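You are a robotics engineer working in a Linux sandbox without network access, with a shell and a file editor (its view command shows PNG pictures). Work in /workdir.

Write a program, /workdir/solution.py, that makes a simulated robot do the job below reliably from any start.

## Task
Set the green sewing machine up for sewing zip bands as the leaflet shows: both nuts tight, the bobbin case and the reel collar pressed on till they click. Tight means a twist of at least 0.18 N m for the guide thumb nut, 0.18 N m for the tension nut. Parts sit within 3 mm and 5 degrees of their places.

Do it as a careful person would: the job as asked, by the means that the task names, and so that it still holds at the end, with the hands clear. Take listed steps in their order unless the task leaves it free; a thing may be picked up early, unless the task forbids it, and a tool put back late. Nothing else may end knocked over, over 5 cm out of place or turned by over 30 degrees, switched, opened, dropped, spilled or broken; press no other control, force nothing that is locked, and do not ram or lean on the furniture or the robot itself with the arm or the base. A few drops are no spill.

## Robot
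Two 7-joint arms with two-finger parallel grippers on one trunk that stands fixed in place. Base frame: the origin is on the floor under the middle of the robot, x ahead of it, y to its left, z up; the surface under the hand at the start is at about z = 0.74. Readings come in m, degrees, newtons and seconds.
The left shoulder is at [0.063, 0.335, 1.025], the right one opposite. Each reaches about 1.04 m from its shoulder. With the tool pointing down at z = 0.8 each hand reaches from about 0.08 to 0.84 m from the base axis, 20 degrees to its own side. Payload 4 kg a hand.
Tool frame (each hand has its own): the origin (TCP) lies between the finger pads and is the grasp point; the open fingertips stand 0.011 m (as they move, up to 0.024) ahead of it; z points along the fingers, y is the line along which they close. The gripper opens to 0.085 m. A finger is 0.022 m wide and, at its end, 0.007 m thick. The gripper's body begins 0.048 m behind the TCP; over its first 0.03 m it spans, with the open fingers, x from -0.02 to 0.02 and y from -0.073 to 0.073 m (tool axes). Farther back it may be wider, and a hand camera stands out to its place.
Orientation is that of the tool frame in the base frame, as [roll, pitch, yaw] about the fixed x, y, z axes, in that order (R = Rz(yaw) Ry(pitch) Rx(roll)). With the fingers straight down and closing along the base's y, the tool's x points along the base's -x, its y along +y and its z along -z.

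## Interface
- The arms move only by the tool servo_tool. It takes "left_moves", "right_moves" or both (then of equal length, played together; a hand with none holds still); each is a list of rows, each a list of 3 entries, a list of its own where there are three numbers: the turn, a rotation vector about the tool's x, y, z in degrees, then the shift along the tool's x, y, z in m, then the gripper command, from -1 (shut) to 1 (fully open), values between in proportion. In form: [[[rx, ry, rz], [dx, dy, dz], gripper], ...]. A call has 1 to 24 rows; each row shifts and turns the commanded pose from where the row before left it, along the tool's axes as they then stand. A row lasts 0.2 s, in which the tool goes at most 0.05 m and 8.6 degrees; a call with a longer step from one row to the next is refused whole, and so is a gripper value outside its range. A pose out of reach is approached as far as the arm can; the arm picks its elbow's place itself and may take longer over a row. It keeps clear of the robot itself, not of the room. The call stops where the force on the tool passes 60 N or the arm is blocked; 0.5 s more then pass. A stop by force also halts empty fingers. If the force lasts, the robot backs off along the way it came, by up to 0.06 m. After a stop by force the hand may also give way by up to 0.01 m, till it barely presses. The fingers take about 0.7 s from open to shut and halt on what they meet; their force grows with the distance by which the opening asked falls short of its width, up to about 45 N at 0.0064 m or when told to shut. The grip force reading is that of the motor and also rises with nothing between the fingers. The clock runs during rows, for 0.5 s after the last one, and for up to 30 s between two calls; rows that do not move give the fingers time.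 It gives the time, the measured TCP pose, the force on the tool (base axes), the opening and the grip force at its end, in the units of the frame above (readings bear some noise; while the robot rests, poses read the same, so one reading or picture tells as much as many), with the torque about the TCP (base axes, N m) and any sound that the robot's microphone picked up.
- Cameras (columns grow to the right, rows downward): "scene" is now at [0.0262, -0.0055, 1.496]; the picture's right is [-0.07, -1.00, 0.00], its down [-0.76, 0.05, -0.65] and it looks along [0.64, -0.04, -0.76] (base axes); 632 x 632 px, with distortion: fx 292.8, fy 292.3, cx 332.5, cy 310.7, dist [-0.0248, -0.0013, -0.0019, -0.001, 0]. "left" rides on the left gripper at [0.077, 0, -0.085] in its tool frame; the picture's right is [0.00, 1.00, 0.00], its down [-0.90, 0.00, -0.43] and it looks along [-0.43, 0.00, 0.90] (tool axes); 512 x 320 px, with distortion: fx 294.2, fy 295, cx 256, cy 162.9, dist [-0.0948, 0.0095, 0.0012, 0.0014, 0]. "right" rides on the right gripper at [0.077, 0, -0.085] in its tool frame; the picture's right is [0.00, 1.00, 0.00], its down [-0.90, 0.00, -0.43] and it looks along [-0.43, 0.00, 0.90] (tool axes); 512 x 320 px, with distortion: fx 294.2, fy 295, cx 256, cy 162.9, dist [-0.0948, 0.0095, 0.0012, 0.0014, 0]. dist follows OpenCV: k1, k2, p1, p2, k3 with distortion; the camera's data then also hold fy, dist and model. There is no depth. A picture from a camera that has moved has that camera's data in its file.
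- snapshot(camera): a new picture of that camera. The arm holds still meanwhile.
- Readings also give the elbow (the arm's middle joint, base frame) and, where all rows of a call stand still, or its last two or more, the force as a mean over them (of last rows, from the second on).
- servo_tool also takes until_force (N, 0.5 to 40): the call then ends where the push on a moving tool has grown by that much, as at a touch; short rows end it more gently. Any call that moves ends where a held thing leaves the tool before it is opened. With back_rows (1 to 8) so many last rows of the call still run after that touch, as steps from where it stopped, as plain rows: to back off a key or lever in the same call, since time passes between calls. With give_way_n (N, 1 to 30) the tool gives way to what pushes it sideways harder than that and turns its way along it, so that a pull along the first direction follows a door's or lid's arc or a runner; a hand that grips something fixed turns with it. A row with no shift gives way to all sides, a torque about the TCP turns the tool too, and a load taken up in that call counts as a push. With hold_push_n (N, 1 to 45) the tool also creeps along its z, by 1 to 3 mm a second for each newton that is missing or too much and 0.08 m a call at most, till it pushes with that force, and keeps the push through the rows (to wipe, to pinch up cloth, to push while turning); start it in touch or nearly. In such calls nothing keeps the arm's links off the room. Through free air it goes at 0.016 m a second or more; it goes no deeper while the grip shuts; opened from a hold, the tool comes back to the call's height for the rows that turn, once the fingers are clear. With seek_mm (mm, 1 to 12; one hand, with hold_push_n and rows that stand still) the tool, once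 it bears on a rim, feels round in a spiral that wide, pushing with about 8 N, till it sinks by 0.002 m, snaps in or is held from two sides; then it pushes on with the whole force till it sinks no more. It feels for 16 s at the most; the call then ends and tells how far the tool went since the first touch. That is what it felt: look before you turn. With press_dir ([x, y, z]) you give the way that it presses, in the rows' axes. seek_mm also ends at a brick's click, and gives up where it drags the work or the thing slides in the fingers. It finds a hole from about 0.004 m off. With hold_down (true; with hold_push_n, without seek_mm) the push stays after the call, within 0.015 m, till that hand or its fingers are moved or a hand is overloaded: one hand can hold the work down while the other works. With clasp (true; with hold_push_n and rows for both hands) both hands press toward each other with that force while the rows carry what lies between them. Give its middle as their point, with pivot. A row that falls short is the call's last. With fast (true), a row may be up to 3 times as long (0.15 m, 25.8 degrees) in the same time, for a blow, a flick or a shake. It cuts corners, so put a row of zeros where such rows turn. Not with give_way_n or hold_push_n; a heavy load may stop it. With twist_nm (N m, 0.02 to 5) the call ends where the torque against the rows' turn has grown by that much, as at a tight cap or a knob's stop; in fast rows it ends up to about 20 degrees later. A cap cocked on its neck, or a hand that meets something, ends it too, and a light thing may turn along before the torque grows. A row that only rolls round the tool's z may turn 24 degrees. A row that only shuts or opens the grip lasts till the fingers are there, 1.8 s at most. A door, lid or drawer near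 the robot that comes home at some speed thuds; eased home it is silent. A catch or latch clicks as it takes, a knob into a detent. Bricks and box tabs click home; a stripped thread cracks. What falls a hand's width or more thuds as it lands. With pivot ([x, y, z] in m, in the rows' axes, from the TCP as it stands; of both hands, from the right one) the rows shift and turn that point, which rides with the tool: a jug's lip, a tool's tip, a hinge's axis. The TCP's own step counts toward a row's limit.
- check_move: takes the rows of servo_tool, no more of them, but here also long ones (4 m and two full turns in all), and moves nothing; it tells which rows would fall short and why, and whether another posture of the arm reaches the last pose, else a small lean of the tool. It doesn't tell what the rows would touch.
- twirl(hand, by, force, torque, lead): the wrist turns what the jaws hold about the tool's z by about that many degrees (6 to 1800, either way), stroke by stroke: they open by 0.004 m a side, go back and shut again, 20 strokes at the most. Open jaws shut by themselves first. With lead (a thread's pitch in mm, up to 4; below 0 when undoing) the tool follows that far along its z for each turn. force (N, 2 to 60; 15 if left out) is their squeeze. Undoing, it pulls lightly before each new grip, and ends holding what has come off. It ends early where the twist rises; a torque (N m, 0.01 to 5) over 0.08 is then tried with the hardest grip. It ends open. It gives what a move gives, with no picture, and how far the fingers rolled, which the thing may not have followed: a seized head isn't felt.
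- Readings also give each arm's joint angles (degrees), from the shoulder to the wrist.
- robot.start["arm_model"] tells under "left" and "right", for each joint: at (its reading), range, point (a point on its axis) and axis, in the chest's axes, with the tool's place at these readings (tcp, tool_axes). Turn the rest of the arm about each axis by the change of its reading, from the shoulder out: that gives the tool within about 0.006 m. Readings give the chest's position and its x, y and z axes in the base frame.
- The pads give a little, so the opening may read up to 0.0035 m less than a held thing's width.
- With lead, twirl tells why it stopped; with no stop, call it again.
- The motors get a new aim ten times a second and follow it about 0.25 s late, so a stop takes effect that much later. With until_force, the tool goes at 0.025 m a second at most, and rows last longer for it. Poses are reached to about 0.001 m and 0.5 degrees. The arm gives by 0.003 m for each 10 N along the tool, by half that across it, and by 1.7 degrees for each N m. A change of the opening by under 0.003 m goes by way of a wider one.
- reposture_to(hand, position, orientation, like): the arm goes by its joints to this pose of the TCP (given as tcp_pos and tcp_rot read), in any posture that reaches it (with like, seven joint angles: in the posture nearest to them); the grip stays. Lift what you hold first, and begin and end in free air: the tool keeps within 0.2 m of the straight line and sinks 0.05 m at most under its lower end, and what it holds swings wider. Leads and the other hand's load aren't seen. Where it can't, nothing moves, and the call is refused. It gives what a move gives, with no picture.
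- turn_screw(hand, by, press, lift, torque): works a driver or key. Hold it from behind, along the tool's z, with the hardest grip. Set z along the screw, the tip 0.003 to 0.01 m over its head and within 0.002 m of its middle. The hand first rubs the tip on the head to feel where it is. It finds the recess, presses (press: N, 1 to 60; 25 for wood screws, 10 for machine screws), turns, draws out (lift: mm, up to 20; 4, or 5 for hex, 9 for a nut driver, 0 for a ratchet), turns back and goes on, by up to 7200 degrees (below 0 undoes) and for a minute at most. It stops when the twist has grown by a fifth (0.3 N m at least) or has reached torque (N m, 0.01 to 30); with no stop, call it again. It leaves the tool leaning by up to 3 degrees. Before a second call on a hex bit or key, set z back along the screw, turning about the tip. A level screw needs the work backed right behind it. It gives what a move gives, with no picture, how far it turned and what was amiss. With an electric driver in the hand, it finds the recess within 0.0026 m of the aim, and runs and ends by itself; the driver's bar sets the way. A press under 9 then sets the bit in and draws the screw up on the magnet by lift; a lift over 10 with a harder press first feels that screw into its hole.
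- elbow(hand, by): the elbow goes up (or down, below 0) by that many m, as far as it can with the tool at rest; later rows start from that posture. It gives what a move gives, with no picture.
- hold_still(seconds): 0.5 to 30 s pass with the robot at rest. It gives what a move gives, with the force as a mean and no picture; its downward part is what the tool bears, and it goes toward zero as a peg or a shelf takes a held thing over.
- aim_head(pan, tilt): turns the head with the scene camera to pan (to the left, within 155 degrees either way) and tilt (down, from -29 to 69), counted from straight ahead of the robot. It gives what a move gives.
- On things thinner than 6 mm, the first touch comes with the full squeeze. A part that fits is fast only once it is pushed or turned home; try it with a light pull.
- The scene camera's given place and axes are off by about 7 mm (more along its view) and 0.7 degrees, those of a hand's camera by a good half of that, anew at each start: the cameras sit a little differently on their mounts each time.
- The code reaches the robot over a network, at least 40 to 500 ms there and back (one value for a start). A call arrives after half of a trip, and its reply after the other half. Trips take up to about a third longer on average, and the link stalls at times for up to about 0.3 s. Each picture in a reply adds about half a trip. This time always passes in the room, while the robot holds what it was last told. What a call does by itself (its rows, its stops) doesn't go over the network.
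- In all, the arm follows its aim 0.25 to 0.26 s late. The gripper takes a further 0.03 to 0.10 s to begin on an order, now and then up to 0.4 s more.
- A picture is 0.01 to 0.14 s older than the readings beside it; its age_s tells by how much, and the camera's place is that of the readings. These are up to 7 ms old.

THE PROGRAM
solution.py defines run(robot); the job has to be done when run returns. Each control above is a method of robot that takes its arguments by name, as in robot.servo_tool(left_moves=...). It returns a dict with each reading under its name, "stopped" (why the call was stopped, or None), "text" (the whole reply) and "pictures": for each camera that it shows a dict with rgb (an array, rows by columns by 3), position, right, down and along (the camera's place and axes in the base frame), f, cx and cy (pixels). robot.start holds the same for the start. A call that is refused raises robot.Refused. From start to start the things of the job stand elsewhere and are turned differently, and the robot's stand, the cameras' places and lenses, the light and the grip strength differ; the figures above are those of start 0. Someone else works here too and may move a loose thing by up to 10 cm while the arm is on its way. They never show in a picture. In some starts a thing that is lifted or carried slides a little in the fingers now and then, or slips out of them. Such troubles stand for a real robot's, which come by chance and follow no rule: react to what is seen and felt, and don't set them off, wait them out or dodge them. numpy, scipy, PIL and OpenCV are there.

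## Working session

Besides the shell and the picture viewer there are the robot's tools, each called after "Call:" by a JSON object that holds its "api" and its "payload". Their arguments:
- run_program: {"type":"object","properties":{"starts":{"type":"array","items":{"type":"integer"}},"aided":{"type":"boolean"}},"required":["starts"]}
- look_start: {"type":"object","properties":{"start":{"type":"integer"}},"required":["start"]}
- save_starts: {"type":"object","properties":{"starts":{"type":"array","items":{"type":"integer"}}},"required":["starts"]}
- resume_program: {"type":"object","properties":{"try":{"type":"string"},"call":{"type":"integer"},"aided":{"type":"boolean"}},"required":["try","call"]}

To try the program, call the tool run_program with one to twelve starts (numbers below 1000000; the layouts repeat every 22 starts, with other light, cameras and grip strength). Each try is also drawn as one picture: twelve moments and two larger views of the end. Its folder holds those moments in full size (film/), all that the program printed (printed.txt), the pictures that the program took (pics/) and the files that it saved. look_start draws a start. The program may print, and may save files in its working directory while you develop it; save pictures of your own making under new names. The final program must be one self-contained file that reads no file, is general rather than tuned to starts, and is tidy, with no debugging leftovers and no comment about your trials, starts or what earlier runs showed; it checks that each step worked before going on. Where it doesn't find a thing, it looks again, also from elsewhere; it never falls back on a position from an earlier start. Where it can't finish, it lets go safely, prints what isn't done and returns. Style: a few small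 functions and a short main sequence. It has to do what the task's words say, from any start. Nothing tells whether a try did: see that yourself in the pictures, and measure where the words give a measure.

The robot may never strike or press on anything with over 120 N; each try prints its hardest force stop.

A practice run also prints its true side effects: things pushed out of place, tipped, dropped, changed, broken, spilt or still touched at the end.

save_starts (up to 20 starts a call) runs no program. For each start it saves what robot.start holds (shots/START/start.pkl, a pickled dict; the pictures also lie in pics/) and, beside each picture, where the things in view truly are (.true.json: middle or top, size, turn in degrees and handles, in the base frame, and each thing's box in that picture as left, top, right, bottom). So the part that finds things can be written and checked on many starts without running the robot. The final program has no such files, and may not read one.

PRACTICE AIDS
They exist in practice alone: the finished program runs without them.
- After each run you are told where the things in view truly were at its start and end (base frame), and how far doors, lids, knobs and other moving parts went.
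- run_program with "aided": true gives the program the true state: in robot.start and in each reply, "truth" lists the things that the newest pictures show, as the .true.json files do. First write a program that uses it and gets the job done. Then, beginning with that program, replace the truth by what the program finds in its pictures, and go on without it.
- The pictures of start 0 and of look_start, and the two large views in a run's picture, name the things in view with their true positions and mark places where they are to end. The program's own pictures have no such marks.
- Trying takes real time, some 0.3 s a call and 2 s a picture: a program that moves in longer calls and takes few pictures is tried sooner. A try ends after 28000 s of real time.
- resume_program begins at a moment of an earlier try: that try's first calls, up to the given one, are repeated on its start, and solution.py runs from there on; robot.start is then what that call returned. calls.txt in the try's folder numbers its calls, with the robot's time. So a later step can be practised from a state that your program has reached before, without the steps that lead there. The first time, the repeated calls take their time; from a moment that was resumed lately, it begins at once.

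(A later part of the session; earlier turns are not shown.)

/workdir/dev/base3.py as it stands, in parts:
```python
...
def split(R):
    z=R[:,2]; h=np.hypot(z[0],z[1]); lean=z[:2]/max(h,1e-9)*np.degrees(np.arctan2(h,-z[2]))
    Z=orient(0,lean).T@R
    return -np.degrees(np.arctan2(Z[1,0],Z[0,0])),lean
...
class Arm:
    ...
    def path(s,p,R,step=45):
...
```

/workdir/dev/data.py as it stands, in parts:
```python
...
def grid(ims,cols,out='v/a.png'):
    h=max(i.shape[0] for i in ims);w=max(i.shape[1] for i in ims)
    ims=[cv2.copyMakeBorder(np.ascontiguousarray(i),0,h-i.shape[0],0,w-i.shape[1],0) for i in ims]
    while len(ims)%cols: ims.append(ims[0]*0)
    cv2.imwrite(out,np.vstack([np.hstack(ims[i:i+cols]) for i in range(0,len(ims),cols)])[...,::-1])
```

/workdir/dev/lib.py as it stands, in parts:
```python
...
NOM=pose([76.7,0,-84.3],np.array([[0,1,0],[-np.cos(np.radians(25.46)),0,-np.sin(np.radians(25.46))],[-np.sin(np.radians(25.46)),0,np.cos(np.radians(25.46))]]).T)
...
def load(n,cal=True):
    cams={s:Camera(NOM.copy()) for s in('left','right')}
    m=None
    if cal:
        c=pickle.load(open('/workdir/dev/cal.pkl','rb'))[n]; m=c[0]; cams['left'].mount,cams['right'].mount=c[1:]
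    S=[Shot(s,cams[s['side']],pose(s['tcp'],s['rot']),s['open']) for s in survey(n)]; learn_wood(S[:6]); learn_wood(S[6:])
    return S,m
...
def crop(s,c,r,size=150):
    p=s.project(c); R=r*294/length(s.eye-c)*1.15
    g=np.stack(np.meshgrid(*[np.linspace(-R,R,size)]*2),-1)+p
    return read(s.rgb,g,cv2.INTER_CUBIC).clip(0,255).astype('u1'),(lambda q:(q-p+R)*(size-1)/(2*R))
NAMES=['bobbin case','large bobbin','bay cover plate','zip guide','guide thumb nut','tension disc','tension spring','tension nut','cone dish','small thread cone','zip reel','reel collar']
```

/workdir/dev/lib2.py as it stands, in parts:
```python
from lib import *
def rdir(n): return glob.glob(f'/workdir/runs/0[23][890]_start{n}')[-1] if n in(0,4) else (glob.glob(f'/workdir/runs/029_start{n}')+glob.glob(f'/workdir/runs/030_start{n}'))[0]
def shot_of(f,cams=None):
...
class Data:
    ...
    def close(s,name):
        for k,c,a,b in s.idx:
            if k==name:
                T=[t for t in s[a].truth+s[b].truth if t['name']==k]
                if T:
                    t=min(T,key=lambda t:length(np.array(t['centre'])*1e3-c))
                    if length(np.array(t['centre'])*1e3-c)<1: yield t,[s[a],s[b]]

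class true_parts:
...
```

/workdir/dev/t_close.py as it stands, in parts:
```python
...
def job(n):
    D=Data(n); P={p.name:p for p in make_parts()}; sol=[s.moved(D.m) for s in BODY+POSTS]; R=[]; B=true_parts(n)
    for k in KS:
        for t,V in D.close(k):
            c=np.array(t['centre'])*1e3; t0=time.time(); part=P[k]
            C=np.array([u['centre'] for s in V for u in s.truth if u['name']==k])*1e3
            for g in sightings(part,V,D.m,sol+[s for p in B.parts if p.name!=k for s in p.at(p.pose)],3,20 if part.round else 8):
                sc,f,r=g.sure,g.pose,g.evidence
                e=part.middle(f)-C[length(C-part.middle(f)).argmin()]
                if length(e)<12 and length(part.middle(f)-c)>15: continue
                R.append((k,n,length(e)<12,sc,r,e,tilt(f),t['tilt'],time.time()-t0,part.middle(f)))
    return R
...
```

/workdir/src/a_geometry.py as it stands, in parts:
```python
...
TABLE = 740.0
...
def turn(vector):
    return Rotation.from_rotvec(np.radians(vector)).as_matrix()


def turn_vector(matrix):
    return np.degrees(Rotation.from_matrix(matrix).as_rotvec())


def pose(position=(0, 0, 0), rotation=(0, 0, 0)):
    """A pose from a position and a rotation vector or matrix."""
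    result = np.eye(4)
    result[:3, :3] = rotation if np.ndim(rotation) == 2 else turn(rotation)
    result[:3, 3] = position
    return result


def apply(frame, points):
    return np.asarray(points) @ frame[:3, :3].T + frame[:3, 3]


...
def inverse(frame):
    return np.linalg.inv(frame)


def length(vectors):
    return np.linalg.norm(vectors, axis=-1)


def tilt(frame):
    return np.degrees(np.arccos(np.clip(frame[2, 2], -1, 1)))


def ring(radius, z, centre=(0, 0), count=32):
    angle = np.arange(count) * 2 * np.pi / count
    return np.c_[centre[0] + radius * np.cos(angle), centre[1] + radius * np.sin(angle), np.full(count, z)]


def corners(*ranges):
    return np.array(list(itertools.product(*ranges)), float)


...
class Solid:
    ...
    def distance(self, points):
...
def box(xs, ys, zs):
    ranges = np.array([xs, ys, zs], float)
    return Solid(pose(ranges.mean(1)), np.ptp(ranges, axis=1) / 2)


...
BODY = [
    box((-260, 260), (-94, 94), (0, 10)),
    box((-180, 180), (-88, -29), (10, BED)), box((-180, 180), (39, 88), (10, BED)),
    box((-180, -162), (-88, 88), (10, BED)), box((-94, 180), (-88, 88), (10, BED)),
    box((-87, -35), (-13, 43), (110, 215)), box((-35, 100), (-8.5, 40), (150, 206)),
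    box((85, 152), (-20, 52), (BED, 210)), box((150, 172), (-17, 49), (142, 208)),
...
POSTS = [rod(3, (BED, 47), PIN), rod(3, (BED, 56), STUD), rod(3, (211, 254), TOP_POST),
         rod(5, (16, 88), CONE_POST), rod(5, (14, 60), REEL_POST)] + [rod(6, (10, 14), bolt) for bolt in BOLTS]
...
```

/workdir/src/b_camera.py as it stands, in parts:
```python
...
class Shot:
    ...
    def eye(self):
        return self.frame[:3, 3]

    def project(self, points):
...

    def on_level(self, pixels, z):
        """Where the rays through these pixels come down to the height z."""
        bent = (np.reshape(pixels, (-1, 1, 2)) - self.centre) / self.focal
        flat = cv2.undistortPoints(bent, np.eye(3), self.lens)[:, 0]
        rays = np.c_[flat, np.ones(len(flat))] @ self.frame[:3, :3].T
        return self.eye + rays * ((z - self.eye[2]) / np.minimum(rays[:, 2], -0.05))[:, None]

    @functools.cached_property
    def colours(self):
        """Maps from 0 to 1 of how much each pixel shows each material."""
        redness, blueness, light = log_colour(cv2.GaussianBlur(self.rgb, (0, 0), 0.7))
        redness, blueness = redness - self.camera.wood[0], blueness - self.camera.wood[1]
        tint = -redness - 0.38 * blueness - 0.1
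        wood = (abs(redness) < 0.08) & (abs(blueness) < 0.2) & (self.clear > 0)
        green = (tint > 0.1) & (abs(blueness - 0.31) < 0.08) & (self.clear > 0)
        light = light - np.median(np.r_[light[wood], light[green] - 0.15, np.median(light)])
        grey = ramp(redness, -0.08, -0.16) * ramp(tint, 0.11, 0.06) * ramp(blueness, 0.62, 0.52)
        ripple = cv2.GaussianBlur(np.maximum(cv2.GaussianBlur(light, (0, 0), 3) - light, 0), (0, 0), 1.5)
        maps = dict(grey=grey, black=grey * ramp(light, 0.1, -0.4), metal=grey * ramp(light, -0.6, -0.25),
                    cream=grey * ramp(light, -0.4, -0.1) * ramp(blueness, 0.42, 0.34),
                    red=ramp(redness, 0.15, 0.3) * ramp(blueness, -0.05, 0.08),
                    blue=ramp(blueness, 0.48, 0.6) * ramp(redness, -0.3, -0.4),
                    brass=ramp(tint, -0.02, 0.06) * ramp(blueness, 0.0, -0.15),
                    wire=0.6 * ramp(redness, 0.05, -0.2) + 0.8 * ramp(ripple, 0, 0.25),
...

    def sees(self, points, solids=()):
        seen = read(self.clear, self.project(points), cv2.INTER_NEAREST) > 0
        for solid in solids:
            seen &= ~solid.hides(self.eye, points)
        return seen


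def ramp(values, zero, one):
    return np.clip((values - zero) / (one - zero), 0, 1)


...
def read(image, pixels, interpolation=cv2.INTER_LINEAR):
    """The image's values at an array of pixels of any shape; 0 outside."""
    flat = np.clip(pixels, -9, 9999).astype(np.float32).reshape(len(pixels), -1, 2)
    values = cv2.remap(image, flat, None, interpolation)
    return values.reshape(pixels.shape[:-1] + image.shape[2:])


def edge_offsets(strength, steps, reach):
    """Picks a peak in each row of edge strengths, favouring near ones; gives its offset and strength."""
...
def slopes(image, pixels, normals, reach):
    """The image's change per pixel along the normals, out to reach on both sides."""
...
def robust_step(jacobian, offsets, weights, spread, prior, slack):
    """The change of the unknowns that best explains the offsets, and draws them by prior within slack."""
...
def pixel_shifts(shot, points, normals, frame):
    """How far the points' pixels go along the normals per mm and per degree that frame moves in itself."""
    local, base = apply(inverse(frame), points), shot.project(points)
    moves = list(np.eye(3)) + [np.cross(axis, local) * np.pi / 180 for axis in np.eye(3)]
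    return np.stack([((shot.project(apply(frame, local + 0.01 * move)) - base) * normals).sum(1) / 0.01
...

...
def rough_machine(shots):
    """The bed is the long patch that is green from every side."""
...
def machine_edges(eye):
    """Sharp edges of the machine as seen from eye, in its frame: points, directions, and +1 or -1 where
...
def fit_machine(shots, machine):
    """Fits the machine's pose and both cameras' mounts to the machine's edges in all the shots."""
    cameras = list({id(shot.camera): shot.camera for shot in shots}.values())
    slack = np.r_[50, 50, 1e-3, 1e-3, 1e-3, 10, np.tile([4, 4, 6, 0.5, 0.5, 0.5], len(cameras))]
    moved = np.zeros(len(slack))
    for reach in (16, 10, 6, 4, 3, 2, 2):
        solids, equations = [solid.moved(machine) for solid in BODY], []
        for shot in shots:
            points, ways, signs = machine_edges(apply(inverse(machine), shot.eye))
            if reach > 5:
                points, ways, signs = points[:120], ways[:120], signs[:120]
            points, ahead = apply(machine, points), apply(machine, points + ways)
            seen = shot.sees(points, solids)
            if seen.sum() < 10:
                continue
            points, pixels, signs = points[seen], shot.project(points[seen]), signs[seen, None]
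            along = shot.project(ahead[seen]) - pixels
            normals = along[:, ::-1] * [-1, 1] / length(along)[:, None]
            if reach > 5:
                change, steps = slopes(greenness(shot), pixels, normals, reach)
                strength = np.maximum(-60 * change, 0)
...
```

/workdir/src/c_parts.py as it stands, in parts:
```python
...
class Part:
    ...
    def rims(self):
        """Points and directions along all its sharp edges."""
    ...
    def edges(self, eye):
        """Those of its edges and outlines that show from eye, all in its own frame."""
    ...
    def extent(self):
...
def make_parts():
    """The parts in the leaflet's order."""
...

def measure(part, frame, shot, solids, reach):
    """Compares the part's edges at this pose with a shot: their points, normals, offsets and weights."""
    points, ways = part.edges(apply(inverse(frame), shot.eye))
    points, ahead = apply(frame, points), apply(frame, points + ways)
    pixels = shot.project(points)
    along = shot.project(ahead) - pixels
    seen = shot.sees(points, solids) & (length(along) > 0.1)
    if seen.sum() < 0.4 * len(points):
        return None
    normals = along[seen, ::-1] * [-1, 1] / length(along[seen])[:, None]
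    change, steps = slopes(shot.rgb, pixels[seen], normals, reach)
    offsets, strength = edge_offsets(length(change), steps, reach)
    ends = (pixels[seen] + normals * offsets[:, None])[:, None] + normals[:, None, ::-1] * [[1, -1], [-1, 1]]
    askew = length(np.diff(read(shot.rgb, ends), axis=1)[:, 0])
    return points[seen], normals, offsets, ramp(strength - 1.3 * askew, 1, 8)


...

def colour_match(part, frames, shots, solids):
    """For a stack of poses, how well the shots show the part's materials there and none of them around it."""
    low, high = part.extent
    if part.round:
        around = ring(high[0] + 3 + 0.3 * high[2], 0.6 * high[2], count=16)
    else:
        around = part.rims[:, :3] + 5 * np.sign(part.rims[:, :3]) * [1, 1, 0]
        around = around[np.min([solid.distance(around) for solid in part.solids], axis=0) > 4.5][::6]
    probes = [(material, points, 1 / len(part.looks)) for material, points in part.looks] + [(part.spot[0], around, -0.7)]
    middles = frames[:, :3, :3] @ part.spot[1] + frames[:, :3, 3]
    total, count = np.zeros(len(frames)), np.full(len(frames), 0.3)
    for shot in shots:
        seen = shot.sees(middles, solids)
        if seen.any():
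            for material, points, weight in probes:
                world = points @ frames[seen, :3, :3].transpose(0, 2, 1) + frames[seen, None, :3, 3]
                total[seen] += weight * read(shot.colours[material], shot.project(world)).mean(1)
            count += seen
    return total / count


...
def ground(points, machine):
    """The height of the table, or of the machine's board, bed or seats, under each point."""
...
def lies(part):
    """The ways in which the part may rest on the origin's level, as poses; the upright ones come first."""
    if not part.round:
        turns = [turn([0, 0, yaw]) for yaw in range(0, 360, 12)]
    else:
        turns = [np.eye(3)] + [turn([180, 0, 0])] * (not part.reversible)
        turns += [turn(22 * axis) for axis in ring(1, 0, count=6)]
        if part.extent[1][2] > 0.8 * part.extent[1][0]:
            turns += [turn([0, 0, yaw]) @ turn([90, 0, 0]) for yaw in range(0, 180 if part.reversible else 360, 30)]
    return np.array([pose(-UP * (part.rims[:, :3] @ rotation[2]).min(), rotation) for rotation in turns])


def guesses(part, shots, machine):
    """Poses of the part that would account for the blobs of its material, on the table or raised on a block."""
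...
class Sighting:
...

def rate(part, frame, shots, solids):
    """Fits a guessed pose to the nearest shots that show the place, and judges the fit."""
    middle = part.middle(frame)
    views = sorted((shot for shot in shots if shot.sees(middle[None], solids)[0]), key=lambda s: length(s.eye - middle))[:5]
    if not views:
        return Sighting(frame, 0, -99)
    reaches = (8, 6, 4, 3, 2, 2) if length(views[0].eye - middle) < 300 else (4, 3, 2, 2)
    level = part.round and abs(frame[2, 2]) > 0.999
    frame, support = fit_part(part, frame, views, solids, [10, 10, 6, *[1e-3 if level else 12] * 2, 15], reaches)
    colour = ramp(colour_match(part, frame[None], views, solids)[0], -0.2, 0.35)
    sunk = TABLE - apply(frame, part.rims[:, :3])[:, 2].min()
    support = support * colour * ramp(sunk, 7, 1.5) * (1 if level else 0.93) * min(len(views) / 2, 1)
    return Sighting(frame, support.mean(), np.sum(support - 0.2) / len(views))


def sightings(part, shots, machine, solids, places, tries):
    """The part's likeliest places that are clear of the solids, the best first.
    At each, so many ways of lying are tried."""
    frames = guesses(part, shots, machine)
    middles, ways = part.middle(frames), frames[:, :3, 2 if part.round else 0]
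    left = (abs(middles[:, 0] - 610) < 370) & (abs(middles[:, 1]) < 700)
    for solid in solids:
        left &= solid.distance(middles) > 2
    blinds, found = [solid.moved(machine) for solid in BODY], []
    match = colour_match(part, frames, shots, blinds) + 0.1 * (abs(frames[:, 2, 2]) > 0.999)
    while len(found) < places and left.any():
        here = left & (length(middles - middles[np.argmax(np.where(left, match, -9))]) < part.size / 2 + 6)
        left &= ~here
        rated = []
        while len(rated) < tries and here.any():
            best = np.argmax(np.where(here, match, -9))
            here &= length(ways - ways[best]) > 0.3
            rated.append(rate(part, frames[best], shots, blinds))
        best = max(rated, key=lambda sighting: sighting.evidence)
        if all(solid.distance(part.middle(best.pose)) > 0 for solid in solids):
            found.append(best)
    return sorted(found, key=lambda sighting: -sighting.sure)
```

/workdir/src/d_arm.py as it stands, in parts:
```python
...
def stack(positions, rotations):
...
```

```bash
cd /workdir && python - <<'E'
s=open('src/b_camera.py').read()
s=s.replace('''    def sees(self, points''','''    @functools.cached_property
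    def grain(self):
        """The direction across the picture's edges as a vector of twice the angle, near 0 where there is no edge."""
        down, right = np.gradient(cv2.GaussianBlur(self.rgb, (0, 0), 0.6), axis=(0, 1))
        xx, yy, xy = (right * right).sum(-1), (down * down).sum(-1), (right * down).sum(-1)
        scale = self.clear / (cv2.dilate(xx + yy, np.ones((5, 5))) + 8)
        return cv2.GaussianBlur(np.dstack([(xx - yy) * scale, 2 * xy * scale]), (0, 0), 0.9)

    def sees(self, points''')
open('src/b_camera.py','w').write(s)
s=open('src/c_parts.py').read()
a=s.index('def measure('); b=s.index('def colour_match')
s=s[:a]+'''def outline(part, frame, shot, solids):
    """The part's edges that a shot would show at this pose: their points, pixels and normals in the picture."""
    points, ways = part.edges(apply(inverse(frame), shot.eye))
    points, ahead = apply(frame, points), apply(frame, points + ways)
    pixels = shot.project(points)
    along = shot.project(ahead) - pixels
    seen = shot.sees(points, solids) & (length(along) > 0.1)
    seen &= seen.mean() > 0.4
    return points[seen], pixels[seen], along[seen, ::-1] * [-1, 1] / length(along[seen])[:, None]


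def sweep(part, frame, shots, solids, shifts):
    """Tries the pose at each of the shifts; gives how much of its outline shows at the best one, and that pose."""
    middles, score = part.middle(frame) + np.vstack([[0, 0, 0], shifts]), np.zeros(len(shifts))
    for shot in shots:
        _, pixels, normals = outline(part, frame, shot, solids)
        if len(pixels):
            centres, ranges = shot.project(middles), length(middles - shot.eye)
            moved = centres[1:, None] + (pixels - centres[0]) * (ranges[0] / ranges[1:, None, None])
            doubled = np.c_[normals[:, 0] ** 2 - normals[:, 1] ** 2, 2 * normals.prod(1)]
            score += read(shot.grain, moved).reshape(len(shifts), -1) @ doubled.ravel() / np.sqrt(len(pixels))
    return score.max(), pose(shifts[score.argmax()]) @ frame


def fit_part(part, frame, shots, solids, slack, reaches=(3, 2, 2), axes=np.eye(3)):
    """Moves the pose onto the part's edges in the shots, within slack along and about the given axes.
    Gives the pose and, for each point of the edges, how well it was found."""
    moved = np.zeros(6)
    for reach in reaches:
        handle, rows = pose(part.middle(frame), axes), []
        for shot in shots:
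            points, pixels, normals = outline(part, frame, shot, solids)
            if len(points):
                change, steps = slopes(shot.rgb, pixels, normals, reach)
                offsets, strength = edge_offsets(length(change), steps, reach)
                ends = (pixels + normals * offsets[:, None])[:, None] + normals[:, None, ::-1] * [[1, -1], [-1, 1]]
                askew = length(np.diff(read(shot.rgb, ends), axis=1)[:, 0])
                rows.append(np.c_[pixel_shifts(shot, points, normals, handle), offsets, ramp(strength - askew, 1, 8)])
        if not rows:
            return frame, np.zeros(1)
        jacobian, offsets, weights = np.hsplit(np.vstack(rows), [6, 7])
        step = robust_step(jacobian, offsets[:, 0], weights[:, 0] * 0.5, 0.3 * reach, -moved, np.array(slack, float))
        moved += step
        frame = handle @ pose(step[:3], step[3:]) @ inverse(handle) @ frame
    return frame, weights[:, 0] * np.exp(-((offsets[:, 0] - jacobian @ step) / 0.9) ** 2)


'''+s[b:]
s=s[:s.index('def rate(')]+'''def rate(part, frame, shots, solids):
    """Fits a pose to the shots and judges the fit."""
    level = part.round and abs(frame[2, 2]) > 0.999
    reaches = (3, 2, 2) if level else (4, 3, 3, 2, 2) if part.round else (7, 5, 4, 3, 2, 2)
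    frame, support = fit_part(part, frame, shots, solids, [5, 5, 5, *[1e-3 if level else 12] * 2, 15], reaches)
    colour = ramp(colour_match(part, frame[None], shots, solids)[0], -0.2, 0.35)
    sunk = TABLE - apply(frame, part.rims[:, :3])[:, 2].min()
    support = support * colour * ramp(sunk, 7, 1.5) * (1 if level else 0.88) * min(len(shots) / 2, 1)
    return Sighting(frame, support.mean(), np.sum(support - 0.2) / len(shots))


def best_lie(part, frames, shots, machine):
    """The best sighting to be had from some guessed poses at one place."""
    middle, blinds = part.middle(frames[0]), [solid.moved(machine) for solid in BODY]
    views = sorted((shot for shot in shots if shot.sees(middle[None], blinds)[0]), key=lambda s: length(s.eye - middle))[:4]
    if not views:
        return Sighting(frames[0], 0, 0)
    steps, swept = np.arange(-7.5, 8, 1.5), []
    for frame in frames:
        gap = apply(frame, part.rims[:, :3])[:, 2].min() - ground(part.middle(frame)[None], machine)[0]
        swept.append(sweep(part, frame, views, blinds, corners(steps, steps, np.arange(0, 17, 2) - gap)))
    swept.sort(key=lambda found: -found[0] * (1.15 if abs(found[1][2, 2]) > 0.999 else 1))
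    return max((rate(part, frame, views, blinds) for _, frame in swept[:5]), key=lambda sighting: sighting.evidence)


def sightings(part, shots, machine, solids, places, tries):
    """The part's likeliest places that are clear of the solids, the best first.
    At each, so many ways of lying are tried."""
    frames = guesses(part, shots, machine)
    middles, ways = part.middle(frames), frames[:, :3, 2 if part.round else 0]
    left = (abs(middles[:, 0] - 610) < 370) & (abs(middles[:, 1]) < 700)
    for solid in solids:
        left &= solid.distance(middles) > 2
    match = colour_match(part, frames, shots, [solid.moved(machine) for solid in BODY])
    match, found = match + 0.1 * (abs(frames[:, 2, 2]) > 0.999), []
    while len(found) < places and left.any():
        here = left & (length(middles - middles[np.argmax(np.where(left, match, -9))]) < part.size / 2 + 10)
        left &= ~here
        chosen = []
        while len(chosen) < tries and here.any():
            chosen.append(np.argmax(np.where(here, match, -9)))
            here &= length(ways - ways[chosen[-1]]) > 0.15
        found.append(best_lie(part, frames[chosen], shots, machine))
    found = [one for one in found if all(solid.distance(part.middle(one.pose)) > 0 for solid in solids)]
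    return sorted(found, key=lambda sighting: -sighting.sure)
'''
open('src/c_parts.py','w').write(s)
E
sed -i 's/20 if part.round else 8/20 if part.round else 14/' dev/t_close.py; OMP_NUM_THREADS=1 python dev/t_close.py
```

```text
bobbin case missing [] err mean [-0.6  0.   1.8] sd [1.3 0.6 2.2] max [4.7 1.6 7.5] t 1.1 tilt sd 0.0
   true  [(3, 0.25, 4.83), (10, 0.27, 5.74), (0, 0.28, 7.24)] false [(12, 0.23, [710.0, 427.0, 762.0]), (16, 0.16, [670.0, 371.0, 760.0])]
   tilt [(0, 10, 0), (1, 13, 18), (3, 26, 0), (10, 26, 0), (21, 0, 27)]
large bobbin missing [] err mean [-0.3  0.2  1.2] sd [0.5 0.4 0.7] max [1.4 0.8 3.2] t 1.2 tilt sd 0.0
   true  [(12, 0.64, 21.99), (16, 0.68, 24.65), (11, 0.69, 25.19)] false [(17, 0.33, [790.0, 365.0, 750.0]), (2, 0.33, [495.0, 435.0, 755.0])]
bay cover plate missing [] err mean [-0.3  0.2  0.2] sd [0.4 0.3 0.4] max [0.9 0.8 1.5] t 1.8 tilt sd 0.4
   true  [(0, 0.6, 33.12), (18, 0.61, 33.72), (3, 0.61, 33.96)] false [(5, 0.22, [833.0, 183.0, 755.0]), (13, 0.17, [810.0, 161.0, 759.0])]
zip guide missing [] err mean [ 0.1 -0.5 -0.5] sd [0.5 1.4 0.6] max [2.1 6.5 1.3] t 2.2 tilt sd 0.8
   true  [(11, 0.24, 6.13), (6, 0.3, 13.59), (14, 0.3, 14.37)] false [(9, 0.36, [699.0, -28.0, 749.0]), (5, 0.34, [756.0, -408.0, 761.0])]
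   tilt [(14, 5, 0)]
guide thumb nut missing [] err mean [ 0.1 -0.4  1.4] sd [1.6 1.2 2.1] max [7.6 4.6 7.2] t 1.7 tilt sd 0.0
   true  [(3, 0.17, -2.66), (14, 0.37, 11.1), (1, 0.52, 22.66)] false [(14, 0.4, [385.0, -258.0, 756.0]), (2, 0.28, [658.0, 83.0, 789.0])]
   tilt [(1, 6, 0), (1, 7, 0), (2, 12, 0), (3, 95, 0), (9, 4, 0), (11, 4, 0)]
tension disc missing [] err mean [ 0.3 -0.7  1.1] sd [0.8 2.2 0.4] max [ 4.5 11.1  1.7] t 1.1 tilt sd 0.0
   true  [(14, 0.24, 4.47), (14, 0.25, 5.43), (1, 0.42, 23.98)] false [(14, 0.31, [578.0, -341.0, 761.0]), (17, 0.25, [266.0, -646.0, 750.0])]
   tilt [(14, 12, 0), (14, 15, 0)]
tension spring missing [18, 21] err mean [-0.3  0.3  0.6] sd [0.6 0.6 0.9] max [1.6 2.2 3.1] t 1.3 tilt sd 0.0
   true  [(10, 0.45, 13.26), (15, 0.47, 11.93), (8, 0.47, 11.93)] false [(1, 0.31, [729.0, 449.0, 766.0]), (6, 0.3, [821.0, 170.0, 766.0])]
   tilt [(10, 24, 0)]
tension nut missing [] err mean [-0.9 -0.2  1.8] sd [1.6 1.1 2. ] max [5.4 4.2 8.4] t 1.4 tilt sd 0.0
   true  [(10, 0.16, -4.97), (9, 0.16, -3.52), (15, 0.27, 4.4)] false [(13, 0.27, [531.0, 431.0, 758.0]), (5, 0.21, [477.0, 310.0, 761.0])]
   tilt [(9, 89, 0), (10, 93, 0), (15, 4, 0)]
cone dish missing [] err mean [ 0.1 -0.4  0.8] sd [1.1 0.7 0.3] max [4.7 3.3 1.5] t 0.8 tilt sd 0.0
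   true  [(14, 0.5, 20.92), (9, 0.6, 28.12), (1, 0.61, 29.03)] false [(14, 0.08, [580.0, -652.0, 749.0]), (7, 0.07, [774.0, -480.0, 773.0])]
small thread cone missing [] err mean [-0.1 -0.4  0.2] sd [0.4 0.3 0.4] max [0.9 1.  0.8] t 2.0 tilt sd 0.0
   true  [(1, 0.6, 50.42), (10, 0.65, 56.83), (7, 0.66, 58.32)] false [(6, 0.2, [749.0, -599.0, 794.0]), (12, 0.14, [643.0, -677.0, 779.0])]
zip reel missing [] err mean [-0.2 -0.1 -0.1] sd [0.3 0.4 0.5] max [0.9 1.1 1.3] t 1.5 tilt sd 0.0
   true  [(3, 0.82, 43.96), (2, 0.82, 44.22), (15, 0.83, 44.45)] false [(13, 0.37, [562.0, -5.0, 812.0]), (15, 0.3, [504.0, 226.0, 765.0])]
reel collar missing [19] err mean [-1.2 -0.9  3.3] sd [1.6 1.9 2.9] max [5.3 5.5 9.1] t 1.1 tilt sd 0.0
   true  [(10, 0.25, 2.72), (5, 0.26, 3.07), (21, 0.27, 4.04)] false [(2, 0.17, [791.0, 107.0, 772.0]), (5, 0.07, [840.0, 422.0, 756.0])]
   tilt [(4, 30, 0), (5, 29, 0), (6, 29, 0), (8, 32, 0), (10, 32, 0), (12, 29, 0), (13, 30, 0), (14, 29, 0), (15, 28, 0), (18, 31, 0), (21, 29, 0)]
```

```bash
cd /workdir && sed -i 's/np.arange(-7.5, 8, 1.5)/np.arange(-14, 14.1, 1.75)/' src/c_parts.py; OMP_NUM_THREADS=1 python dev/t_close.py 0 3 4 6 7 11; cat > dev/t0.py <<'E'
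from lib2 import *
for n in range(22):
    D=Data(n); c=pickle.load(open('dev/cal.pkl','rb'))[n]
    print(n,*[np.r_[(inverse(o)@D.cams[k].mount)[:3,3],turn_vector((inverse(o)@D.cams[k].mount)[:3,:3])] for k,o in zip(('left','right'),c[1:])],*[[round(length(np.subtract(x,y))) for x,y in[((inverse(NOM)@D[i].tool.__class__(( 4,4)) if 0 else (inverse(NOM)@pickle.load(open(D[i].file,'rb'))['mount'])[:3,3]),(inverse(NOM)@D[i].camera.mount)[:3,3])]] for i in(0,8)])
E
python dev/t0.py
```

```text
bobbin case missing [] err mean [-0.2  0.2  1.2] sd [0.5 0.5 1.4] max [1.6 1.  4.7] t 1.5 tilt sd 0.0
   true  [(21, 0.39, 16.52), (16, 0.45, 22.79), (9, 0.48, 23.43)] false [(18, 0.26, [550.0, 101.0, 758.0]), (16, 0.25, [666.0, 365.0, 768.0])]
   tilt [(1, 13, 18), (3, 5, 0), (10, 5, 0), (16, 19, 15), (21, 0, 27)]
zip guide missing [] err mean [ 0.1 -0.5 -0.5] sd [0.5 1.4 0.7] max [2.1 6.5 1.6] t 3.4 tilt sd 0.8
   true  [(11, 0.25, 7.25), (6, 0.3, 13.04), (14, 0.31, 15.17)] false [(9, 0.36, [699.0, -28.0, 749.0]), (7, 0.32, [515.0, -381.0, 755.0])]
   tilt [(14, 5, 0)]
guide thumb nut missing [] err mean [ 0.1 -0.3  1.3] sd [1.5 1.2 1.9] max [7.3 4.1 8. ] t 2.6 tilt sd 0.0
   true  [(18, 0.17, -2.91), (4, 0.22, 1.93), (14, 0.36, 10.15)] false [(14, 0.39, [385.0, -258.0, 755.0]), (2, 0.29, [657.0, 84.0, 787.0])]
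   tilt [(1, 8, 0), (1, 7, 0), (2, 14, 0), (4, 94, 0), (9, 4, 0), (11, 4, 0), (12, 6, 0), (17, 6, 0), (18, 91, 0)]
tension spring missing [18, 21] err mean [-0.1  0.6  0.5] sd [0.9 0.9 1. ] max [2.2 3.4 2.9] t 1.7 tilt sd 0.0
   true  [(2, 0.4, 10.38), (1, 0.42, 11.75), (10, 0.45, 13.26)] false [(5, 0.39, [583.0, 79.0, 802.0]), (16, 0.35, [651.0, 153.0, 777.0])]
   tilt [(1, 26, 0), (2, 26, 0), (10, 24, 0)]
tension nut missing [] err mean [-0.6 -0.3  1.9] sd [1.6 1.2 2.1] max [5.7 4.1 8.6] t 2.1 tilt sd 0.0
   true  [(20, 0.15, -4.12), (9, 0.16, -3.86), (12, 0.16, -3.88)] false [(0, 0.14, [435.0, 92.0, 771.0]), (13, 0.13, [561.0, 685.0, 758.0])]
   tilt [(7, 94, 0), (9, 89, 0), (10, 86, 0), (11, 30, 25), (12, 92, 0), (20, 88, 0), (21, 4, 0)]
reel collar missing [19] err mean [-0.3  0.2  1.5] sd [0.5 0.4 1.1] max [1.3 1.3 6.6] t 1.5 tilt sd 0.0
   true  [(2, 0.19, -0.64), (10, 0.61, 21.54), (13, 0.63, 22.04)] false [(5, 0.07, [835.0, 410.0, 764.0]), (4, 0.06, [952.0, 254.0, 756.0])]
   tilt [(2, 87, 0)]
0 [-1.   0.7  0.4  0.1  0.2 -0. ] [ 0.1 -0.6  0.1 -0.1  0.   0. ] [11] [4]
1 [-0.1 -0.1  0.3  0.   0.   0. ] [ 0.1  0.3 -0.1  0.  -0.   0. ] [7] [4]
2 [ 0.1  1.2 -0.4  0.2 -0.  -0. ] [-0.4 -1.1 -0.5 -0.2  0.1  0.1] [3] [4]
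3 [ 0.3  0.1 -0.   0.  -0.   0. ] [ 0.8  1.4 -0.5  0.2 -0.1 -0. ] [1] [10]
4 [ 0.8 -0.9 -0.  -0.1 -0.1  0.1] [-0.9  0.1 -0.2  0.   0.2 -0. ] [1] [5]
5 [ 0.1  0.6 -0.1  0.1 -0.   0.1] [-0.5 -0.1  0.  -0.   0.1  0. ] [11] [10]
6 [ 0.8  0.7  0.1  0.1 -0.1 -0. ] [-0.1 -0.  -0.4  0.   0.1 -0.1] [8] [4]
7 [-0.6 -0.3  0.4 -0.1  0.1  0. ] [-0.1  0.1 -0.2 -0.   0.  -0. ] [3] [6]
8 [ 0.7  1.8  0.   0.2 -0.1 -0.1] [ 0.1 -1.  -0.1 -0.1 -0.   0. ] [8] [4]
9 [ 0.2  0.3  0.5  0.  -0.  -0.1] [-0.3  0.6 -0.7  0.1  0.1  0. ] [4] [3]
10 [ 0.3  0.9  0.3  0.1 -0.   0. ] [ 0.7  0.8 -0.   0.1 -0.1 -0. ] [5] [8]
11 [ 0.9  0.  -0.3  0.  -0.2 -0.1] [-0.6  0.4 -0.4  0.1  0.1 -0. ] [3] [4]
12 [-0.1  0.6  0.6  0.1 -0.   0. ] [-0.3  1.  -0.4  0.1  0.   0. ] [2] [9]
13 [ 0.4  0.8 -0.7  0.1 -0.1 -0.1] [ 0.4  0.3  0.4  0.  -0.   0. ] [5] [6]
14 [-0.3  0.8  0.2  0.1  0.1  0. ] [12.6  8.3 -9.3  1.1 -1.9 -0. ] [7] [21]
15 [-1.   0.8 -0.1  0.1  0.1 -0. ] [-0.5  0.6 -0.4  0.1  0.1 -0. ] [9] [5]
16 [ 0.   0.  -0.   0.   0.  -0.1] [ 0.2 -0.4 -0.  -0.1 -0.  -0. ] [2] [4]
17 [ 0.7  1.  -0.7  0.1 -0.1  0. ] [-0.   0.1 -0.6  0.  -0.  -0. ] [10] [3]
18 [-0.2 -0.7 -0.  -0.1  0.   0. ] [-0.3 -0.4  0.1 -0.   0.  -0. ] [6] [14]
19 [ 0.7  0.3 -0.4  0.  -0.1  0. ] [-0.   0.3 -0.4 -0.   0.   0. ] [8] [4]
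20 [ 0.9  0.5 -0.3  0.1 -0.1  0. ] [ 0.1  0.3 -0.   0.   0.   0.1] [3] [6]
21 [-0.2  0.9 -0.1  0.1  0.  -0. ] [ 0.5 -0.  -0.1 -0.  -0.  -0. ] [4] [6]
```

```bash
cd /workdir && python - <<'E'
s=open('src/c_parts.py').read()
s=s.replace("np.arange(-14, 14.1, 1.75)","np.arange(-10.5, 11, 1.5)")
s=s.replace("        turns += [turn(22 * axis) for axis in ring(1, 0, count=6)]\n","        turns += [turn(22 * axis) for axis in ring(1, 0, count=6) if part.extent[1][0] > 10]\n")
s=s.replace('''            chosen.append(np.argmax(np.where(here, match, -9)))
            here &= length(ways - ways[chosen[-1]]) > 0.15
        found.append(best_lie(part, frames[chosen], shots, machine))''','''            alike = here & (length(ways - ways[np.argmax(np.where(here, match, -9))]) < 0.01)
            chosen.append(np.median(frames[alike], axis=0))
            here &= ~alike
        found.append(best_lie(part, chosen, shots, machine))''')
s=s.replace('''        here = left & (length(middles - middles[np.argmax(np.where(left, match, -9))]) < part.size / 2 + 10)''','''        here = left & (length((spots - spots[np.argmax(np.where(left, match, -9))])[:, :2]) < part.spot[2] + 10)''')
s=s.replace('''    middles, ways = part.middle(frames), frames[:, :3, 2 if part.round else 0]
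''','''    middles, ways = part.middle(frames), frames[:, :3, 2 if part.round else 0]
    spots = frames[:, :3, :3] @ part.spot[1] + frames[:, :3, 3]
''')
open('src/c_parts.py','w').write(s)
s=open('src/b_camera.py').read()
s=s.replace('''                points, ways, signs = points[:120], ways[:120], signs[:120]
''','''                points, ways, signs = points[:120], ways[:120], signs[:120]
                points[np.cross(ways, eye - points)[:, 2] < 0, 2] = 10
''').replace("points, ways, signs = machine_edges(apply(inverse(machine), shot.eye))","eye = apply(inverse(machine), shot.eye)\n            points, ways, signs = machine_edges(eye)")
open('src/b_camera.py','w').write(s)
s=open('dev/lib2.py').read()
s=s.replace("s.c={}\n","s.c={}\n        if os.path.exists(s.d+'/recal.pkl'): s.m,s.cams['left'].mount,s.cams['right'].mount=pickle.load(open(s.d+'/recal.pkl','rb'))\n").replace("from lib import *","from lib import *\nimport os")
open('dev/lib2.py','w').write(s)
E
cat > dev/t_recal.py <<'E'
from lib2 import *
from multiprocessing import Pool
cv2.setNumThreads(1)
def job(n):
    D=Data(n); S=D.survey; c=pickle.load(open('dev/cal.pkl','rb'))[n]; rng=np.random.default_rng(n); out=[]
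    for k in range(4,-1,-1):
        for i in(0,8): S[i].camera.mount=pickle.load(open(S[i].file,'rb'))['mount']@pose(rng.normal(size=3)*4*(k>0),rng.normal(size=3)*.4*(k>0))
        m=fit_machine(S,rough_machine(S)); out.append([round(length((inverse(o)@D.cams[k].mount)[:3,3]),1).item() for k,o in zip(('left','right'),c[1:])])
    pickle.dump((m,D.cams['left'].mount,D.cams['right'].mount),open(D.d+'/recal.pkl','wb'))
    return n,np.max(out,0).tolist()
print(Pool(2).map(job,range(22)))
E
OMP_NUM_THREADS=1 python dev/t_recal.py; OMP_NUM_THREADS=1 python dev/t_close.py
```

```text
[(0, [1.5, 0.6]), (1, [0.4, 0.3]), (2, [1.3, 1.4]), (3, [0.4, 1.9]), (4, [1.3, 0.7]), (5, [0.7, 0.6]), (6, [1.1, 0.5]), (7, [0.8, 0.3]), (8, [2.0, 1.1]), (9, [0.7, 1.0]), (10, [1.0, 1.1]), (11, [0.9, 0.9]), (12, [0.9, 1.1]), (13, [1.4, 0.7]), (14, [0.7, 1.2]), (15, [1.3, 1.0]), (16, [0.1, 0.5]), (17, [1.6, 0.7]), (18, [1.0, 0.5]), (19, [0.9, 0.5]), (20, [1.1, 0.4]), (21, [1.0, 0.5])]
bobbin case missing [] err mean [-0.2  0.1  1. ] sd [0.6 0.5 1.7] max [1.6 1.1 4.7] t 1.3 tilt sd 0.0
   true  [(21, 0.39, 16.03), (16, 0.42, 19.98), (9, 0.48, 23.61)] false [(12, 0.32, [713.0, 431.0, 766.0]), (18, 0.26, [550.0, 101.0, 758.0])]
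   tilt [(1, 14, 18), (14, 180, 0), (21, 0, 27)]
large bobbin missing [] err mean [-0.4  0.2  1.2] sd [0.5 0.4 0.7] max [1.4 0.8 3.3] t 1.6 tilt sd 0.0
   true  [(12, 0.64, 22.0), (16, 0.69, 24.82), (11, 0.69, 25.15)] false [(8, 0.33, [763.0, 224.0, 762.0]), (4, 0.32, [844.0, 300.0, 750.0])]
bay cover plate missing [] err mean [-0.3  0.2  0.2] sd [0.4 0.3 0.4] max [0.9 0.8 1.5] t 2.5 tilt sd 0.4
   true  [(0, 0.59, 32.37), (18, 0.61, 33.67), (3, 0.61, 33.96)] false [(5, 0.22, [832.0, 183.0, 756.0]), (15, 0.17, [529.0, 500.0, 750.0])]
zip guide missing [] err mean [-0.9 -0.6  0. ] sd [2.3 1.7 1.7] max [10.1  7.7  5.1] t 2.6 tilt sd 0.8
   true  [(9, 0.08, -19.62), (14, 0.08, -17.79), (6, 0.08, -15.86)] false [(4, 0.13, [404.0, -312.0, 766.0]), (17, 0.12, [567.0, -455.0, 763.0])]
   tilt [(6, 8, 0), (9, 5, 0), (14, 8, 0), (19, 5, 0), (21, 4, 0)]
guide thumb nut missing [] err mean [ 0.  -0.5  0.8] sd [0.5 0.5 1.4] max [1.  1.2 6.6] t 2.2 tilt sd 0.0
   true  [(1, 0.55, 24.91), (2, 0.56, 26.38), (3, 0.57, 23.57)] false [(2, 0.28, [658.0, 83.0, 789.0]), (2, 0.19, [732.0, 134.0, 773.0])]
   tilt [(1, 8, 0), (2, 12, 0), (16, 5, 0)]
tension disc missing [] err mean [ 0.1 -0.3  1.1] sd [0.5 0.5 0.6] max [2.6 2.2 2. ] t 1.5 tilt sd 0.0
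   true  [(14, 0.39, 19.86), (3, 0.42, 23.97), (1, 0.43, 24.51)] false [(17, 0.27, [263.0, -653.0, 746.0]), (18, 0.15, [601.0, -350.0, 756.0])]
tension spring missing [18, 21] err mean [-0.4  0.3  0.4] sd [0.5 0.4 0.9] max [1.6 1.  3. ] t 1.2 tilt sd 0.0
   true  [(10, 0.44, 10.29), (14, 0.46, 11.16), (15, 0.48, 12.12)] false [(12, 0.34, [593.0, 267.0, 764.0]), (11, 0.3, [531.0, 238.0, 746.0])]
tension nut missing [] err mean [-0.2  0.2  1. ] sd [0.5 0.3 0.8] max [1.3 0.8 2.7] t 1.3 tilt sd 0.0
   true  [(19, 0.38, 18.06), (21, 0.57, 24.39), (11, 0.59, 31.09)] false [(13, 0.14, [563.0, 699.0, 752.0]), (13, 0.08, [551.0, 678.0, 758.0])]
cone dish missing [] err mean [-0.1 -0.3  0.8] sd [0.3 0.3 0.3] max [0.6 0.9 1.4] t 0.9 tilt sd 0.0
   true  [(1, 0.59, 27.19), (9, 0.6, 28.22), (19, 0.61, 28.97)] false [(7, 0.1, [803.0, -462.0, 746.0]), (10, 0.1, [617.0, -376.0, 758.0])]
small thread cone missing [] err mean [-0.1 -0.3 -0.1] sd [0.4 0.5 1.8] max [0.9 1.6 8.1] t 3.1 tilt sd 0.0
   true  [(8, 0.07, -15.51), (1, 0.6, 50.49), (3, 0.65, 56.12)] false [(6, 0.17, [581.0, -557.0, 768.0]), (0, 0.17, [668.0, -603.0, 800.0])]
   tilt [(8, 90, 0)]
zip reel missing [] err mean [-0.2 -0.1 -0.1] sd [0.3 0.4 0.5] max [0.9 1.1 1.3] t 2.0 tilt sd 0.0
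   true  [(3, 0.82, 43.87), (2, 0.82, 44.13), (21, 0.83, 44.46)] false [(13, 0.37, [563.0, -5.0, 811.0]), (21, 0.35, [775.0, 103.0, 769.0])]
reel collar missing [19] err mean [-0.3  0.1  1.3] sd [0.5 0.4 0.7] max [1.3 0.7 3. ] t 0.9 tilt sd 0.0
   true  [(10, 0.61, 24.17), (16, 0.63, 22.36), (20, 0.65, 27.6)] false [(5, 0.07, [834.0, 410.0, 763.0]), (4, 0.0, [944.0, 252.0, 765.0])]
```

```bash
cd /workdir && python - <<'E'
s=open('src/c_parts.py').read()
s=s.replace('''            alike = here & (length(ways - ways[np.argmax(np.where(here, match, -9))]) < 0.01)
            chosen.append(np.median(frames[alike], axis=0))
''','''            best = np.argmax(np.where(here, match, -9))
            alike = here & (length(ways - ways[best]) < 0.01)
            chosen.append(np.median(frames[alike & (length((spots - spots[best])[:, :2]) < 17)], axis=0))
''')
open('src/c_parts.py','w').write(s)
open('dev/lib2.py','a').write('''
def overlay(s,part,f,r=None,size=200,c=None):
    c=part.middle(f) if c is None else c; im,to=crop(s,c,r or part.size*.55+6,size); im=(255*(im/255)**.6).astype('u1')
    for q in to(outline(part,f,s,[])[1]): cv2.circle(im,tuple(q.round().astype(int).tolist()),1,(0,255,0),-1)
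    return im
''')
E
cat > dev/t_one.py <<'E'
from lib2 import *
P={p.name:p for p in make_parts()}; ims=[]
for a in sys.argv[1:]:
    k,n=map(int,a.split(':')); k=NAMES[k]; D=Data(n); part=P[k]; c,i,j=[x[1:] for x in D.idx if x[0]==k][0]; V=[D[i],D[j]]
    c=np.array([t for s in V for t in s.truth if t['name']==k][0]['centre'])*1e3
    G=sightings(part,V,D.m,[s.moved(D.m) for s in BODY+POSTS],3,20); F=guesses(part,V,D.m)
    print(k,n,[(round(g.sure,2),round(g.evidence),(part.middle(g.pose)-c).round().tolist(),round(tilt(g.pose))) for g in G],'nearest guess',length(part.middle(F)-c).min().round(1))
    g=min(G,key=lambda g:length(part.middle(g.pose)-c))
    ims+=[overlay(s,part,g.pose,c=c,size=170) for s in V]+[cv2.resize(cv2.cvtColor((255*read(s.colours[part.spot[0]],np.stack(np.meshgrid(*[np.linspace(-1,1,170)*(part.size+15)*294/length(s.eye-c)]*2),-1)+s.project(c))).clip(0,255).astype('u1'),8),(170,170)) for s in V]
grid(ims,8)
E
python dev/t_one.py 3:6 3:11 3:14 3:9 9:8 6:18 6:21 0:21
```

```text
zip guide 6 [(np.float64(0.3), 13, [0.0, 0.0, -1.0], 3), (np.float64(0.04), -23, [-30.0, -50.0, 7.0], 2)] nearest guess 0.9
zip guide 11 [(np.float64(0.24), 6, [0.0, -1.0, -1.0], 4), (np.float64(0.11), -12, [-10.0, 2.0, 4.0], 1)] nearest guess 3.2
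zip guide 14 [(np.float64(0.58), 54, [-0.0, -1.0, -0.0], 1), (np.float64(0.05), -21, [49.0, -5.0, -0.0], 6)] nearest guess 2.3
zip guide 9 [(np.float64(0.6), 54, [0.0, -0.0, 0.0], 0), (np.float64(0.09), -15, [48.0, 14.0, -2.0], 1)] nearest guess 2.9
small thread cone 8 [(np.float64(0.78), 72, [0.0, -0.0, 1.0], 0), (np.float64(0.07), -16, [-0.0, 2.0, -8.0], 90), (np.float64(0.06), -15, [-2.0, 55.0, 16.0], 180)] nearest guess 0.2
tension spring 18 [(np.float64(0.35), 6, [-3.0, -0.0, 1.0], 93), (np.float64(0.22), 0, [243.0, -148.0, -0.0], 98), (np.float64(0.0), 0, [238.0, -142.0, -0.0], 90)] nearest guess 0.9
tension spring 21 [(np.float64(0.21), 0, [-110.0, 87.0, -18.0], 0), (np.float64(0.21), 0, [103.0, 78.0, -7.0], 92), (np.float64(0.11), -4, [-108.0, 163.0, -16.0], 0)] nearest guess 2.8
bobbin case 21 [(np.float64(0.39), 16, [2.0, 1.0, -5.0], 0), (np.float64(0.17), -3, [-15.0, 79.0, -1.0], 21), (np.float64(0.1), -4, [95.0, -121.0, 29.0], 180)] nearest guess 2.0
```

View /workdir/v/a.png

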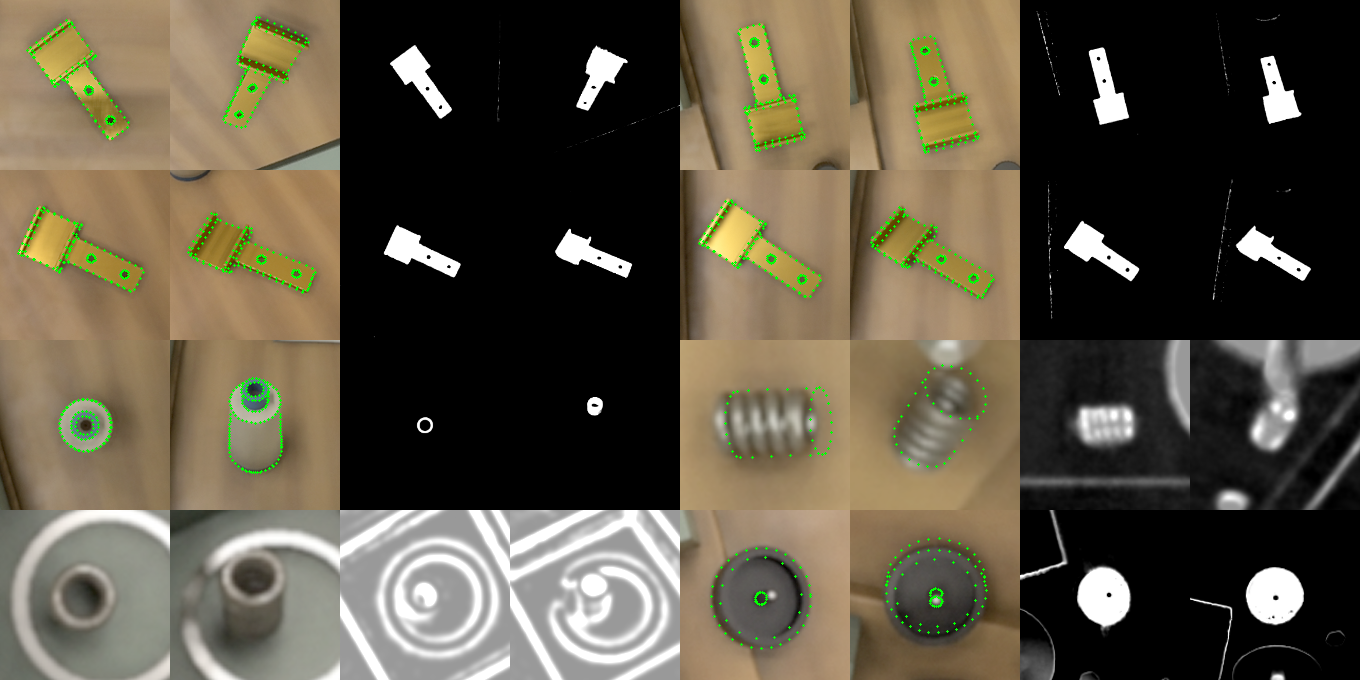

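```bash
cd /workdir
cat > dev/t0.py <<'E'
from lib2 import *
P={p.name:p for p in make_parts()}
_rate=rate; L=[]
def rate2(*a):
    g=_rate(*a); L.append(g); return g
sightings.__globals__['rate']=rate2
for k,ns in((0,(21,16,1,14)),(4,(10,0,3,14,19))):
  for n in ns:
    D=Data(n)
    for t,V in D.close(NAMES[k]):
        L.clear(); sightings(P[NAMES[k]],V,D.m,[s.moved(D.m) for s in BODY+POSTS],1,20); print(k,n,t['tilt'],[(round(tilt(g.pose)),round(g.evidence),round(P[NAMES[k]].middle(g.pose)[2]-t['centre'][2]*1e3)) for g in L])
def mk(k,v):
    if k==3: return Part('',[box((-v[0],-v[1]),(-v[2],v[2]),(0,v[3])),box((-v[4],-v[5]),(-v[2],v[2]),(0,v[3])),box((-v[1],-v[4]),(-v[2],v[2]),(0,v[6])),box((-v[5],v[7]),(-v[8],v[8]),(0,v[9]))],[(v[10],v[9],(v[11],0)),(v[10],v[9],(v[11]+32,0))],[],None,False)
    return Part('',[box((-v[0],v[0]),(-v[0],v[0]),(v[1],v[2])),box((-v[3],-v[4]),(-v[5],v[5]),(v[2],v[6]))],[],[],None,False)
for k,v in((3,[52,49,22,14,17,14,3,52,11,5,3.5,6]),(2,[33,0,3,18.7,5.3,17.8,14.7])):
    C=[(t,V) for n in range(22) for t,V in Data(n).close(NAMES[k]) if t['tilt']<1][:8]; v=np.array(v,float)
    F=[fit_part(mk(k,v),pose([*np.multiply(t['centre'][:2],1e3),t['foot_top_z'][0]*1e3],[0,0,t['yaw']]),V,[],[1,1,.01,.01,.01,1])[0] for t,V in C]
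    def sc(v):
        p=mk(k,v); return np.mean([np.mean(fit_part(p,f,V,[],[.3,.3,.01,.01,.01,.3],(2,))[1]) for f,(t,V) in zip(F,C)])
    b=sc(v); print(b)
    for st in(.6,.6,.3):
        for i in range(len(v)):
            for d in(st,-st):
                w=v.copy(); w[i]+=d; x=sc(w)
                if x>b: b,v=x,w; break
    print(b,v)
E
python dev/t0.py
```

```text
0 21 27 [(0, 16, -5), (180, 15, -6), (16, 15, 0), (9, 15, 1), (11, 14, -1)]
0 16 15 [(22, 19, 2), (17, 20, 3), (0, 14, -2), (180, 11, -1), (10, 15, 2)]
0 1 18 [(14, 26, 0), (0, 17, 1), (180, 15, -2), (12, 15, 1), (11, 26, 0)]
0 14 0 [(0, 20, -3), (180, 25, -3), (12, 22, -1), (3, 17, -3), (3, 23, 1)]
4 10 180 [(180, 34, 0), (0, 16, -3), (4, 19, 0), (5, 17, -2), (6, 17, -2)]
4 0 0 [(0, 34, 1), (2, 29, 0), (3, 32, 0), (4, 32, 0), (18, 6, 16)]
4 3 0 [(0, 24, 0), (8, 20, 0), (7, 20, 0), (3, 18, 1), (5, 18, 1)]
4 14 0 [(0, 32, 1), (4, 30, 1), (1, 27, 1), (180, 14, 5), (2, 29, 1)]
4 19 0 [(0, 35, 0), (1, 29, 0), (2, 30, 0), (3, 30, 0), (1, 28, 0)]
0.6340500974671338
0.7034260058606616 [51.4 48.7 21.7 13.7 15.8 15.2  2.4 52.3 11.   5.   3.8  6.3]
0.7148084116889593
0.8433991710265807 [32.7  1.5  2.7 18.7  5.3 17.5 14.1]
```

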